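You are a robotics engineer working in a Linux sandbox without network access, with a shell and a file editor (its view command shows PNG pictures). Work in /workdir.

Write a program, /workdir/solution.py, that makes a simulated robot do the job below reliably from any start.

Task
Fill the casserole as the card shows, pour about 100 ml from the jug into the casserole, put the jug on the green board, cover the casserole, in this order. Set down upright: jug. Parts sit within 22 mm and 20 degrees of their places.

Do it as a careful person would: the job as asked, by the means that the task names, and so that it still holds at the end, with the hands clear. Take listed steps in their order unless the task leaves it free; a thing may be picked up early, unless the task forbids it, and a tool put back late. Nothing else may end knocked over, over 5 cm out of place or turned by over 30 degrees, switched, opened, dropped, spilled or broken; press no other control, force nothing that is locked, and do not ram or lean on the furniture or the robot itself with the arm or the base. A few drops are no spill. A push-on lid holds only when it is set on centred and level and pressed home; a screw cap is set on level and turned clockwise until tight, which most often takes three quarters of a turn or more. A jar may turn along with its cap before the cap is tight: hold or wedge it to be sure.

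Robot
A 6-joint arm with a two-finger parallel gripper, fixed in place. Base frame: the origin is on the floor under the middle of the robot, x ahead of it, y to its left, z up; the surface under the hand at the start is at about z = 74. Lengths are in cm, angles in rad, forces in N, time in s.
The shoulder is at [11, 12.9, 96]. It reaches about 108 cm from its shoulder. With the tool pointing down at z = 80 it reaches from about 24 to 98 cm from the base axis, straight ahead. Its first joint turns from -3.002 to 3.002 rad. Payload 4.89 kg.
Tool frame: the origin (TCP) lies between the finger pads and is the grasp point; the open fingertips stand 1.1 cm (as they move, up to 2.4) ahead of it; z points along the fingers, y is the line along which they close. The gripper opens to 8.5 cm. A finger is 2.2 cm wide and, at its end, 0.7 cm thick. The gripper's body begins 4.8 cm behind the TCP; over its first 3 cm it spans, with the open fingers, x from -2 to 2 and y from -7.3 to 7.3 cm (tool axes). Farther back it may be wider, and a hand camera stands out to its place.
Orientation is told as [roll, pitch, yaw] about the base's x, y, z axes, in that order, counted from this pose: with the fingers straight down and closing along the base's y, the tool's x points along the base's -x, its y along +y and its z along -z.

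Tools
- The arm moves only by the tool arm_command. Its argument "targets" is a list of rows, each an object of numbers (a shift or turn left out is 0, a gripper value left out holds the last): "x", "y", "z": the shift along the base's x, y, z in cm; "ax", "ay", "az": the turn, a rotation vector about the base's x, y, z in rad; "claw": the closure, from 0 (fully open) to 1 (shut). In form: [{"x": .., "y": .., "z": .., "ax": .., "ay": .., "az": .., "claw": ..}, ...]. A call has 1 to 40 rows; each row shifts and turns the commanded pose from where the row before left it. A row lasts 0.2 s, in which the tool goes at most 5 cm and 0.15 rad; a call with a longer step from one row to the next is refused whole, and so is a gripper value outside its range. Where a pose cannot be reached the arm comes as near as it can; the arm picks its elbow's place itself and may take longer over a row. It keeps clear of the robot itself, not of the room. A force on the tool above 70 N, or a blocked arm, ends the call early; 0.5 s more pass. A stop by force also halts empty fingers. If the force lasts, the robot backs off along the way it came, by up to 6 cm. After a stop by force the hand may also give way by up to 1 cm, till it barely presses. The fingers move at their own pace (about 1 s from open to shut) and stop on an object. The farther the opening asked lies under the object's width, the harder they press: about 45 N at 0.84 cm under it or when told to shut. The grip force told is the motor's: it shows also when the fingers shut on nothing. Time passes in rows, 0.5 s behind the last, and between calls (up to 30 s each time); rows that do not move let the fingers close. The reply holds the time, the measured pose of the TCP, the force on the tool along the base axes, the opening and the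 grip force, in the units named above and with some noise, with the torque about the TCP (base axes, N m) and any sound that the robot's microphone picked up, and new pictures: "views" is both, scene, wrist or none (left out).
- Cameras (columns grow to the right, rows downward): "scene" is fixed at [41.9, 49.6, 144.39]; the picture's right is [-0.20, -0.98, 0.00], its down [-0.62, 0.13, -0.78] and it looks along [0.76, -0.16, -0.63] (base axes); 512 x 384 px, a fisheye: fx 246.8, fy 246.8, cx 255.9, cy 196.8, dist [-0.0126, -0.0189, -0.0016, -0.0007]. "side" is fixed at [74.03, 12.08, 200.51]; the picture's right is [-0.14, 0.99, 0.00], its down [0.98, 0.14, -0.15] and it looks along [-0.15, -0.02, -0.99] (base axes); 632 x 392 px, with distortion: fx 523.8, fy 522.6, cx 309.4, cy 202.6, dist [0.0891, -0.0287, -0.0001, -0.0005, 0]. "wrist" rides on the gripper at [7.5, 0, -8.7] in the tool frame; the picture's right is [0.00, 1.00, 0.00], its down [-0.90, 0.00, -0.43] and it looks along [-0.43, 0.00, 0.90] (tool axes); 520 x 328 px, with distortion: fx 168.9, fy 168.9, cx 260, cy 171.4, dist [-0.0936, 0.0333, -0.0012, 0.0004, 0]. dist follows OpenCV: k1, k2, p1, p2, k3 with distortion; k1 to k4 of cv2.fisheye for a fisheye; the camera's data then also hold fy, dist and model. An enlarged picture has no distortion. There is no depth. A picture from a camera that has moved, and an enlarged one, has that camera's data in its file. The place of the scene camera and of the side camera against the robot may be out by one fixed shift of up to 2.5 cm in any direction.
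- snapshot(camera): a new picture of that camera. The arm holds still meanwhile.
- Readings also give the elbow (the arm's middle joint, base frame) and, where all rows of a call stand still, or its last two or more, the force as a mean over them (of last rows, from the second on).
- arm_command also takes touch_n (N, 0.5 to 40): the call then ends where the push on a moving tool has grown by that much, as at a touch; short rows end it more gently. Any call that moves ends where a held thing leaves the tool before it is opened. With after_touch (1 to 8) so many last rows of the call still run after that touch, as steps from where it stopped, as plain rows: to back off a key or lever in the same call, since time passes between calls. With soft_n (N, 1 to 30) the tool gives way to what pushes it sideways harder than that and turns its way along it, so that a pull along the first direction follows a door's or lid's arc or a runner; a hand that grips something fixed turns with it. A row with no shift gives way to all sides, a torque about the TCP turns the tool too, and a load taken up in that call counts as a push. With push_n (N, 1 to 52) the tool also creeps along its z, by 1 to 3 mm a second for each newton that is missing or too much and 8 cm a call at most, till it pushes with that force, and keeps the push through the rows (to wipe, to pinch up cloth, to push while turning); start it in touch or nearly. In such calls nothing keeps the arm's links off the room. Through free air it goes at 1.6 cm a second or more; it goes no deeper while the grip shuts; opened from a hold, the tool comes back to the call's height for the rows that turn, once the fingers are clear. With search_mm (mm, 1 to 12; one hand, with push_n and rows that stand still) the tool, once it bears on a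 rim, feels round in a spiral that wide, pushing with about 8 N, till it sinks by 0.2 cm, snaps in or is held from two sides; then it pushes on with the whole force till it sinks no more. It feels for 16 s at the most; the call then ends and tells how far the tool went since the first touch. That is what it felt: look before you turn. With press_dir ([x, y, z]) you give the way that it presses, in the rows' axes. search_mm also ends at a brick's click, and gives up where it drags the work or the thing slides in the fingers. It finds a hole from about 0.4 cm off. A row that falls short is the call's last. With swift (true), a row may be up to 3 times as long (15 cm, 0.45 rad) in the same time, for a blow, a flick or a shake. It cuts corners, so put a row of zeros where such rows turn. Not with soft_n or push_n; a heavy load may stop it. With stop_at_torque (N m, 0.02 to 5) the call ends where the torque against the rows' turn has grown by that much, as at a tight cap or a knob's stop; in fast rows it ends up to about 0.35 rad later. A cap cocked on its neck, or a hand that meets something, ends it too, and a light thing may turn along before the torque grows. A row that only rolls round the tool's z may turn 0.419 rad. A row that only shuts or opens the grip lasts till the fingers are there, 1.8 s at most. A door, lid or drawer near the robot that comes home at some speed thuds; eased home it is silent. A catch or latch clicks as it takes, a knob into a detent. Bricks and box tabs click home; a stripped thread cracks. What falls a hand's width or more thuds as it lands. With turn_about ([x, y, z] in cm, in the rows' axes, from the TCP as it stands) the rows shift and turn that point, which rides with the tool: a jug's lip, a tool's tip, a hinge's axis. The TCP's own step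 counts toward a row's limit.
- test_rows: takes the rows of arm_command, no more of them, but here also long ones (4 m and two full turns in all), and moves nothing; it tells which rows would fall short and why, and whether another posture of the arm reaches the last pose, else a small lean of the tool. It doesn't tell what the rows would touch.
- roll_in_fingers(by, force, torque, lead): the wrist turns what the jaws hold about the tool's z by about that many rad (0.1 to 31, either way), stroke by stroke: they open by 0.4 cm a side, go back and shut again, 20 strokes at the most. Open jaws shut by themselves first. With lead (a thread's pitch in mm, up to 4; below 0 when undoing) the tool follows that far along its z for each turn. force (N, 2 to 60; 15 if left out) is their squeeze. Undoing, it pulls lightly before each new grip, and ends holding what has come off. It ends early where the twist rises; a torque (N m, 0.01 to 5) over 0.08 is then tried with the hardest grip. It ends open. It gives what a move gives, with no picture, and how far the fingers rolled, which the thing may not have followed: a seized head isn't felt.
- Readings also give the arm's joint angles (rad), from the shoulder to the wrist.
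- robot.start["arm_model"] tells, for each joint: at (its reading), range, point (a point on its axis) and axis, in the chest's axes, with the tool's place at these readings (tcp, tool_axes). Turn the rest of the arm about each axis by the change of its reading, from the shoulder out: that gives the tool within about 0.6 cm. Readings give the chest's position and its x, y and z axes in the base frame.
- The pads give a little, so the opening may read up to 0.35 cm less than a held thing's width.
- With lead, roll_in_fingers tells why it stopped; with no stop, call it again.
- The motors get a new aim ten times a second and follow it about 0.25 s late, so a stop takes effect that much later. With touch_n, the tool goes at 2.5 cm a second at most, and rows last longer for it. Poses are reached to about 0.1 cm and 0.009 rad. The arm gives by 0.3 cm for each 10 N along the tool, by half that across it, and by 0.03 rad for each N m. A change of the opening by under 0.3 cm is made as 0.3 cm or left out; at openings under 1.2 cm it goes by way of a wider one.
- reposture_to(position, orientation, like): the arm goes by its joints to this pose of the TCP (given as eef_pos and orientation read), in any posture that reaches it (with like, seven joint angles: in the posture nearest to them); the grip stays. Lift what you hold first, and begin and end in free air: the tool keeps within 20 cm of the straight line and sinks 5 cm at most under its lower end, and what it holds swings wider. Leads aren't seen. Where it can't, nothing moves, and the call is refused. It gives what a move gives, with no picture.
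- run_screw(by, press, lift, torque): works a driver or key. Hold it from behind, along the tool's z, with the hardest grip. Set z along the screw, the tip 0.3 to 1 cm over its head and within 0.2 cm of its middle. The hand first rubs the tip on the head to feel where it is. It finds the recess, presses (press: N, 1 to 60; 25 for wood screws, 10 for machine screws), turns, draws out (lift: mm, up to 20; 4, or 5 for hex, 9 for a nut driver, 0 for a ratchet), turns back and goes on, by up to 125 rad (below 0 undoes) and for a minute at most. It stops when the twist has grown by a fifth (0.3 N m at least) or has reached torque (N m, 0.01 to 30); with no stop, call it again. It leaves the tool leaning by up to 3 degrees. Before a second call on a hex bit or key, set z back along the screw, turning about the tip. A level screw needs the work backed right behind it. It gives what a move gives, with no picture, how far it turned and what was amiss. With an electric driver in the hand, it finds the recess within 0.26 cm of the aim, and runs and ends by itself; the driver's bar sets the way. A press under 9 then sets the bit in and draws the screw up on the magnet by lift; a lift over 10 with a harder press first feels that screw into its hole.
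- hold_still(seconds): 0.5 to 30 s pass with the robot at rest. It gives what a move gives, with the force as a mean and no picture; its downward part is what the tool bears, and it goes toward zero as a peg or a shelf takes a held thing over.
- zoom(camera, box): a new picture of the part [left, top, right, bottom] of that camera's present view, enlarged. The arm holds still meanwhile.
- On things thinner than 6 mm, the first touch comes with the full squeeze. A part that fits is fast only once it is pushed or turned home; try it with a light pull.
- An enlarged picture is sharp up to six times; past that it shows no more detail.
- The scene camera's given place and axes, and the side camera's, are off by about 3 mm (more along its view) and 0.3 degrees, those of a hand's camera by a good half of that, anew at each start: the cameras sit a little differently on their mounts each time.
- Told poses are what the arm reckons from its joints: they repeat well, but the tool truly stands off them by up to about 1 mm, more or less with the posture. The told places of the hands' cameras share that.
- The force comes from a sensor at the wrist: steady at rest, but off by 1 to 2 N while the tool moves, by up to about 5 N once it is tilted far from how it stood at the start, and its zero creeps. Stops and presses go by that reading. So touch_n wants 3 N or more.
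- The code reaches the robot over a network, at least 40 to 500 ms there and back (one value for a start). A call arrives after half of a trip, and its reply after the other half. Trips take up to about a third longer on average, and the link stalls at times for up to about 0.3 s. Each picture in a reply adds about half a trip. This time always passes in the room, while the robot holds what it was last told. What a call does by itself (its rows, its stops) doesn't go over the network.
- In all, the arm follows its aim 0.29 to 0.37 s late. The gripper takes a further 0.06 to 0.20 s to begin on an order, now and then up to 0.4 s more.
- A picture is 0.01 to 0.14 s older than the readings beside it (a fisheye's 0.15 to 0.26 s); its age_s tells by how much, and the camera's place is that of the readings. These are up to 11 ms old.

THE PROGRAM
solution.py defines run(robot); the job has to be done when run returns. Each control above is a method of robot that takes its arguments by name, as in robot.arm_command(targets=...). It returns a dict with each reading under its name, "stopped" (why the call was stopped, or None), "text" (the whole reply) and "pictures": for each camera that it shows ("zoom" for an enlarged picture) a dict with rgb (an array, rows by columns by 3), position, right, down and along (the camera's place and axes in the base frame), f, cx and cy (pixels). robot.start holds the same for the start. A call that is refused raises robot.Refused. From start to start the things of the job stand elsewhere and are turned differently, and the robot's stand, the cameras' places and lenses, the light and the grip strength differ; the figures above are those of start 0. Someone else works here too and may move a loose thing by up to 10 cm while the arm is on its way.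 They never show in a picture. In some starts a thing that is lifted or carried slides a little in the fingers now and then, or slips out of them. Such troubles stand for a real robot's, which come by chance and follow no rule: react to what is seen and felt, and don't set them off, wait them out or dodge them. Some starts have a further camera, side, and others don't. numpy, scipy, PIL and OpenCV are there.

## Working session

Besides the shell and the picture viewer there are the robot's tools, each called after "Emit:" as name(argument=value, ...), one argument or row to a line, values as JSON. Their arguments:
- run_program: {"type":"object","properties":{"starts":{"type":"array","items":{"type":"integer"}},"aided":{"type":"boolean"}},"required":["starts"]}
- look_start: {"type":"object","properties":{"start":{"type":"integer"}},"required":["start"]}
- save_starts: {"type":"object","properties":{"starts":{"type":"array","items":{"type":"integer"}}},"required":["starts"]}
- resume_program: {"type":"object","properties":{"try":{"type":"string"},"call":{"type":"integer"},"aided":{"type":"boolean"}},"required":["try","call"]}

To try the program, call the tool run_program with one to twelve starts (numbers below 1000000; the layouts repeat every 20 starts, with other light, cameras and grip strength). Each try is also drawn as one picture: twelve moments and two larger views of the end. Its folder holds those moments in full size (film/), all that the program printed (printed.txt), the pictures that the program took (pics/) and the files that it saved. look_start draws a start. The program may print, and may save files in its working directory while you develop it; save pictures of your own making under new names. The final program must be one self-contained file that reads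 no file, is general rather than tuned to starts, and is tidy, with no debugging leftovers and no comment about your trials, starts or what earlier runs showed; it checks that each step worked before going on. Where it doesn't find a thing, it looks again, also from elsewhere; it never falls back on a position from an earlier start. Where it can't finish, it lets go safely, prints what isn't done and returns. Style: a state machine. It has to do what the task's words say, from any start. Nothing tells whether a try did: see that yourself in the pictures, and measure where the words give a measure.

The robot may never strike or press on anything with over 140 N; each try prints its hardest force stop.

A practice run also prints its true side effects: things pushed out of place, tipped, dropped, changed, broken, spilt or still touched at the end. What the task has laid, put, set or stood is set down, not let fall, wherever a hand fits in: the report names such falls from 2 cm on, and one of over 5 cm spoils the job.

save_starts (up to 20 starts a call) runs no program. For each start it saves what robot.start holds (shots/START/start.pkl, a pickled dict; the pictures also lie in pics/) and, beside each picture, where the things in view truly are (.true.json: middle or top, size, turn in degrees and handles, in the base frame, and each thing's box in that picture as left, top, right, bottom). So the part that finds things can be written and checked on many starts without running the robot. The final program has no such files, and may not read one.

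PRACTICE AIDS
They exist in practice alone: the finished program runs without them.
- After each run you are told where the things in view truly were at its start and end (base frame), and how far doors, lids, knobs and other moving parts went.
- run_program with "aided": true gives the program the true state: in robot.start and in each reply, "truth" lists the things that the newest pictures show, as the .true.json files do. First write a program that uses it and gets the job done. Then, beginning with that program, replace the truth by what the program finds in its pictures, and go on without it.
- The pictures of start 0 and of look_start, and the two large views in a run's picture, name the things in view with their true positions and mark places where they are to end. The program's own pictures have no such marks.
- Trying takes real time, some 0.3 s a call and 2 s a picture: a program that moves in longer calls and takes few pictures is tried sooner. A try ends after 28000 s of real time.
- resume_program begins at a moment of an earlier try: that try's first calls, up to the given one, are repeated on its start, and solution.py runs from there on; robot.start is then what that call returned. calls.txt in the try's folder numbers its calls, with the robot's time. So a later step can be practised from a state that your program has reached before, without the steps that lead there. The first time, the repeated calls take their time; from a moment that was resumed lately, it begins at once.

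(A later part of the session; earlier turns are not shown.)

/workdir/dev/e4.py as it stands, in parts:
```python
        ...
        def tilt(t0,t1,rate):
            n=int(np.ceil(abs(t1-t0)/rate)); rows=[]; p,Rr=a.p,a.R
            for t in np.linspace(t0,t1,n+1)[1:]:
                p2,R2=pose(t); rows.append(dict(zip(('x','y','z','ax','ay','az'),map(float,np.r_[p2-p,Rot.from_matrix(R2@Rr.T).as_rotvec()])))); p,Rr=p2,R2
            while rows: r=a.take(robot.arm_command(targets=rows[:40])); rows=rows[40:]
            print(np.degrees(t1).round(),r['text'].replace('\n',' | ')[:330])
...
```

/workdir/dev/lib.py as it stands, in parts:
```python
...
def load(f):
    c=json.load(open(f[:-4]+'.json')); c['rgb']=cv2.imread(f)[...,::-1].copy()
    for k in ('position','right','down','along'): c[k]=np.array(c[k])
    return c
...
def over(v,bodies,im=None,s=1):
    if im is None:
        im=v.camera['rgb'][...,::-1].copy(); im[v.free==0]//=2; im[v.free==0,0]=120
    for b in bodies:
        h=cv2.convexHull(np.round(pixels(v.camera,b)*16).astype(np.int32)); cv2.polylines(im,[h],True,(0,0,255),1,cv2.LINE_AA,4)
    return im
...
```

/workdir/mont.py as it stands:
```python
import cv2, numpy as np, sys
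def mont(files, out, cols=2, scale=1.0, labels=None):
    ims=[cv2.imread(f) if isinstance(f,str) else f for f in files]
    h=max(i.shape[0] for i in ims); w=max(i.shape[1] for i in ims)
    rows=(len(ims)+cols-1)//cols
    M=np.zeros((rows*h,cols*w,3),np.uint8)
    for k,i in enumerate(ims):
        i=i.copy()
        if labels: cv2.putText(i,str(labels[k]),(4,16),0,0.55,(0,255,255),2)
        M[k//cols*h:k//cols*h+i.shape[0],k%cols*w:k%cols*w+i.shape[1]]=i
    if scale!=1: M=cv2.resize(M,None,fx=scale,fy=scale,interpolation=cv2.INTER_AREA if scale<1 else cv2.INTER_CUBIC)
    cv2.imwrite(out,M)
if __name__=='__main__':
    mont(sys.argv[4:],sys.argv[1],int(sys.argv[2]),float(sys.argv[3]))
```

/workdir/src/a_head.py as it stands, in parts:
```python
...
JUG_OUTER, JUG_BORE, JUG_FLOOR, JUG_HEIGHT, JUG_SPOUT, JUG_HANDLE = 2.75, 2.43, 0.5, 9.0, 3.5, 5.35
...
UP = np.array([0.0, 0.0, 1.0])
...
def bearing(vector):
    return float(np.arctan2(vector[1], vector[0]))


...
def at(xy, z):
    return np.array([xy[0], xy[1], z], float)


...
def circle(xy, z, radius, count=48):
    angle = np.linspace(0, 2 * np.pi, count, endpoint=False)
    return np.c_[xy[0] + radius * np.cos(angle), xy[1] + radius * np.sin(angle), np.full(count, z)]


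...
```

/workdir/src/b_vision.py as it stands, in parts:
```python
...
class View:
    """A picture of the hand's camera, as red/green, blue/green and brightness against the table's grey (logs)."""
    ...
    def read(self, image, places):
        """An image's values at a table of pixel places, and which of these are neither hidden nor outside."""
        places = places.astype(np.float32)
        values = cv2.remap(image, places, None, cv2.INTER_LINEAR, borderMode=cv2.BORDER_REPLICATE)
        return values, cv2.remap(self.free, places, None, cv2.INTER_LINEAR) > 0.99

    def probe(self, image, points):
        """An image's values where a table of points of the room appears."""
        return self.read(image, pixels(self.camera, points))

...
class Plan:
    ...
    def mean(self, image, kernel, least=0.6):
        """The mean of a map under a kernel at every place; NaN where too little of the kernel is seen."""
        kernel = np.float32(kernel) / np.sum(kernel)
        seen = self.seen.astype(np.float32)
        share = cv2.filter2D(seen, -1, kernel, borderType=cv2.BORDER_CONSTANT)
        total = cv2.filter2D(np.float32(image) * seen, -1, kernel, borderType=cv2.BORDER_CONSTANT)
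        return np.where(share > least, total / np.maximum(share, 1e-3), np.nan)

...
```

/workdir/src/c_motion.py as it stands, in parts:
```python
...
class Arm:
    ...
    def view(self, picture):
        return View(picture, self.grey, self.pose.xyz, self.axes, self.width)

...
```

View /workdir/v/a.png

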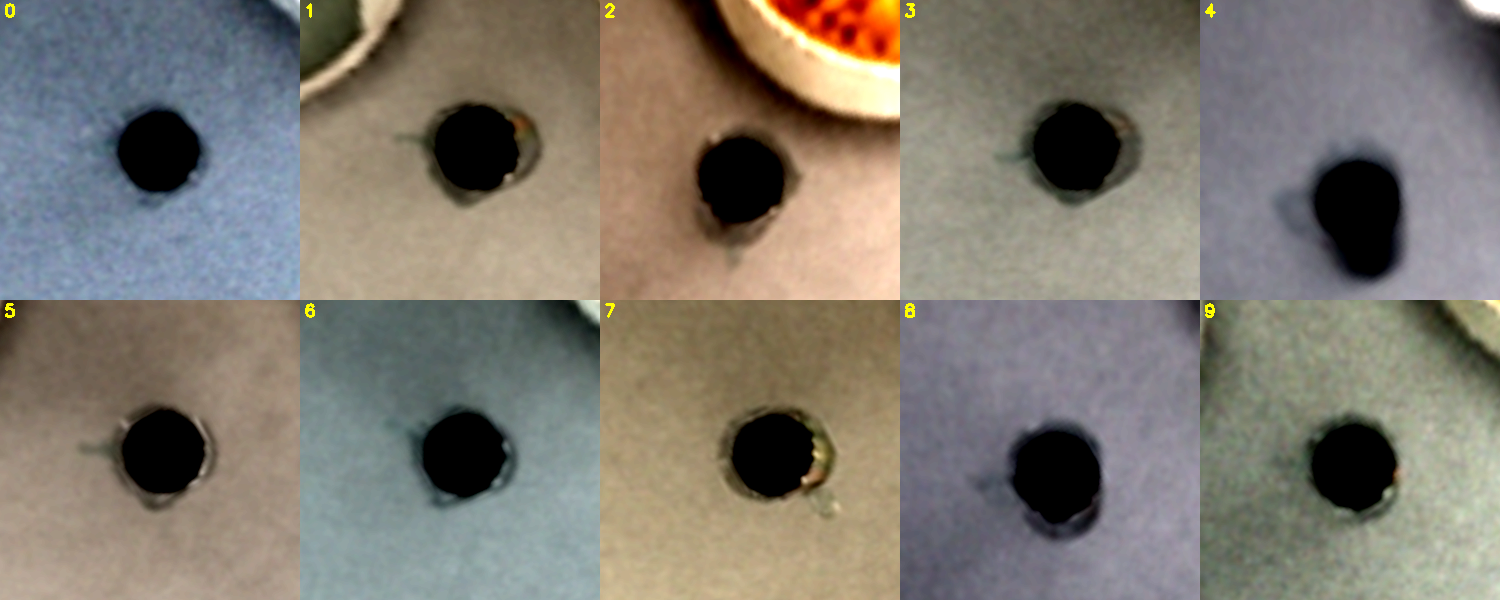

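```bash
cd /workdir && cat >> src/b_vision.py <<'E'


def wine_level(view, xy, z, slack):
    """From the side: the height of the jug's foot, which is within slack of z, and the wine's volume (None if unclear)."""
    heights = z + np.arange(-slack - 1, JUG_HEIGHT + 1, 0.04)
    sides = bearing(view.eye[:2] - xy) + np.radians([-44, -36, -28, -20, 20, 28, 36, 44])
    walls = []
    for angles in (sides, np.pi + 2 * sides.mean() - sides):
        ring_points = np.c_[np.cos(angles), np.sin(angles), np.zeros(len(angles))] * JUG_BORE
        shade, _ = view.probe(view.colour[..., 2], at(xy, 0) + ring_points[:, None] + heights[None, :, None] * UP)
        walls.append(shade)
    near, outline = walls[0], np.where(heights < view.eye[2], walls[1], walls[0])
    steps = [np.median(gaussian_filter1d(shade, 2.5, axis=1, order=1), 0) * 6 for shade in (near, outline)]
    floor = np.where(np.abs(heights - z - JUG_FLOOR) < slack, steps[0], 0).argmin()
    darkest = np.median(near[:, floor + 5:floor + 12])
    lighter = np.median(near, 0) > darkest + 0.55
    beyond = np.cumsum(lighter & (heights > heights[floor] + 0.3)) * 0.04
    score = np.where(heights > heights[floor] + 0.1, np.minimum(steps[1], 0.8) + np.abs(steps[0]).clip(0, 0.4) - beyond, -9)
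    if steps[0][floor] > -0.15 or score.max() < 0.3:
        return z, None
    return heights[floor] - JUG_FLOOR, np.pi * JUG_BORE ** 2 * (heights[score.argmax()] - heights[floor])
E
cat >> src/a_head.py <<'E'


def jug_holds(tilt):
    """How much stays in the jug at a tilt."""
    across = np.linspace(-1, 1, 201)
    depths = np.maximum(JUG_HEIGHT - JUG_FLOOR - (across + 1) * JUG_BORE * np.tan(tilt), 0)
    return np.pi * JUG_BORE ** 2 * np.average(depths, weights=np.sqrt(1 - across ** 2))
E
cat > dev/t10.py <<'E'
exec(open('dev/lib.py').read())
d=pickle.load(open('runs/006_start0/data.pkl','rb')); g=np.array([146,155,169.]); ims=[]
for tag,p,xyz,R,w in d:
    if not (tag.startswith('after') or tag in('jugnear','jugin','jugheld')): continue
    v=View(p,g,xyz,R,w); xy,z=(np.array([50.72,29.74]),74) if tag in('jugnear','jugin') else (xyz[:2],xyz[2]-5.6)
    f,ml=wine_level(v,xy,z,0.5 if z==74 else 2); print(tag,round(f-z,2),ml,jug_holds(np.radians(int(tag[5:]))) if 'after' in tag else '')
    if ml: ims.append(over(v,[circle(xy,f+.5,JUG_BORE),circle(xy,f+.5+ml/18.55,JUG_BORE)],p['rgb'][...,::-1].copy()))
mont([i[:,130:390] for i in ims],'v/a.png',7,0.85)
E
python dev/t10.py; cat runs/006_start0/printed.txt | grep -E '^(empty|full|after|tilted)' | cut -c1-80
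```

```text
jugnear 0.12 121.69318541879639 
jugin 0.12 121.69318541879639 
jugheld 0.06 121.69318541879639 
after50 0.14 99.4322368665775 103.95934895293524
after62 0.18 75.68722507754404 73.0464771636184
after72 0.22 42.295802249215825 39.72103658502795
after78 0.22 24.487043407440865 22.202178940698257
empty [-0.6, -1.5, -0.5] [0.15, -0.05, 0.06] 8.52 0.1 []
full [-0.9, -1.5, -3.7] [0.06, -0.06, 0.06] 5.32 36.9 []
tilted [0.4, -0.2, -2.1] [-0.02, 0.05, 0.02] 5.32 37.1 []
after 50 [-0.9, -1.5, -3.2] [0.11, -0.06, 0.07] 5.32 36.7 []
tilted [-0.3, 0.4, -1.3] [-0.12, -0.03, -0.01] 5.28 36.8 []
after 62 [-0.8, -1.3, -3.2] [0.05, -0.05, 0.07] 5.28 36.8 []
tilted [-0.3, 0.3, -1.0] [-0.1, -0.03, -0.01] 5.28 36.7 []
after 72 [-0.6, -1.7, -2.8] [0.09, -0.03, 0.06] 5.28 36.3 []
tilted [-0.2, 0.2, -1.2] [-0.08, -0.02, -0.01] 5.28 36.6 []
after 78 [-0.5, -1.2, -2.7] [0.05, -0.02, 0.04] 5.28 35.6 []
```

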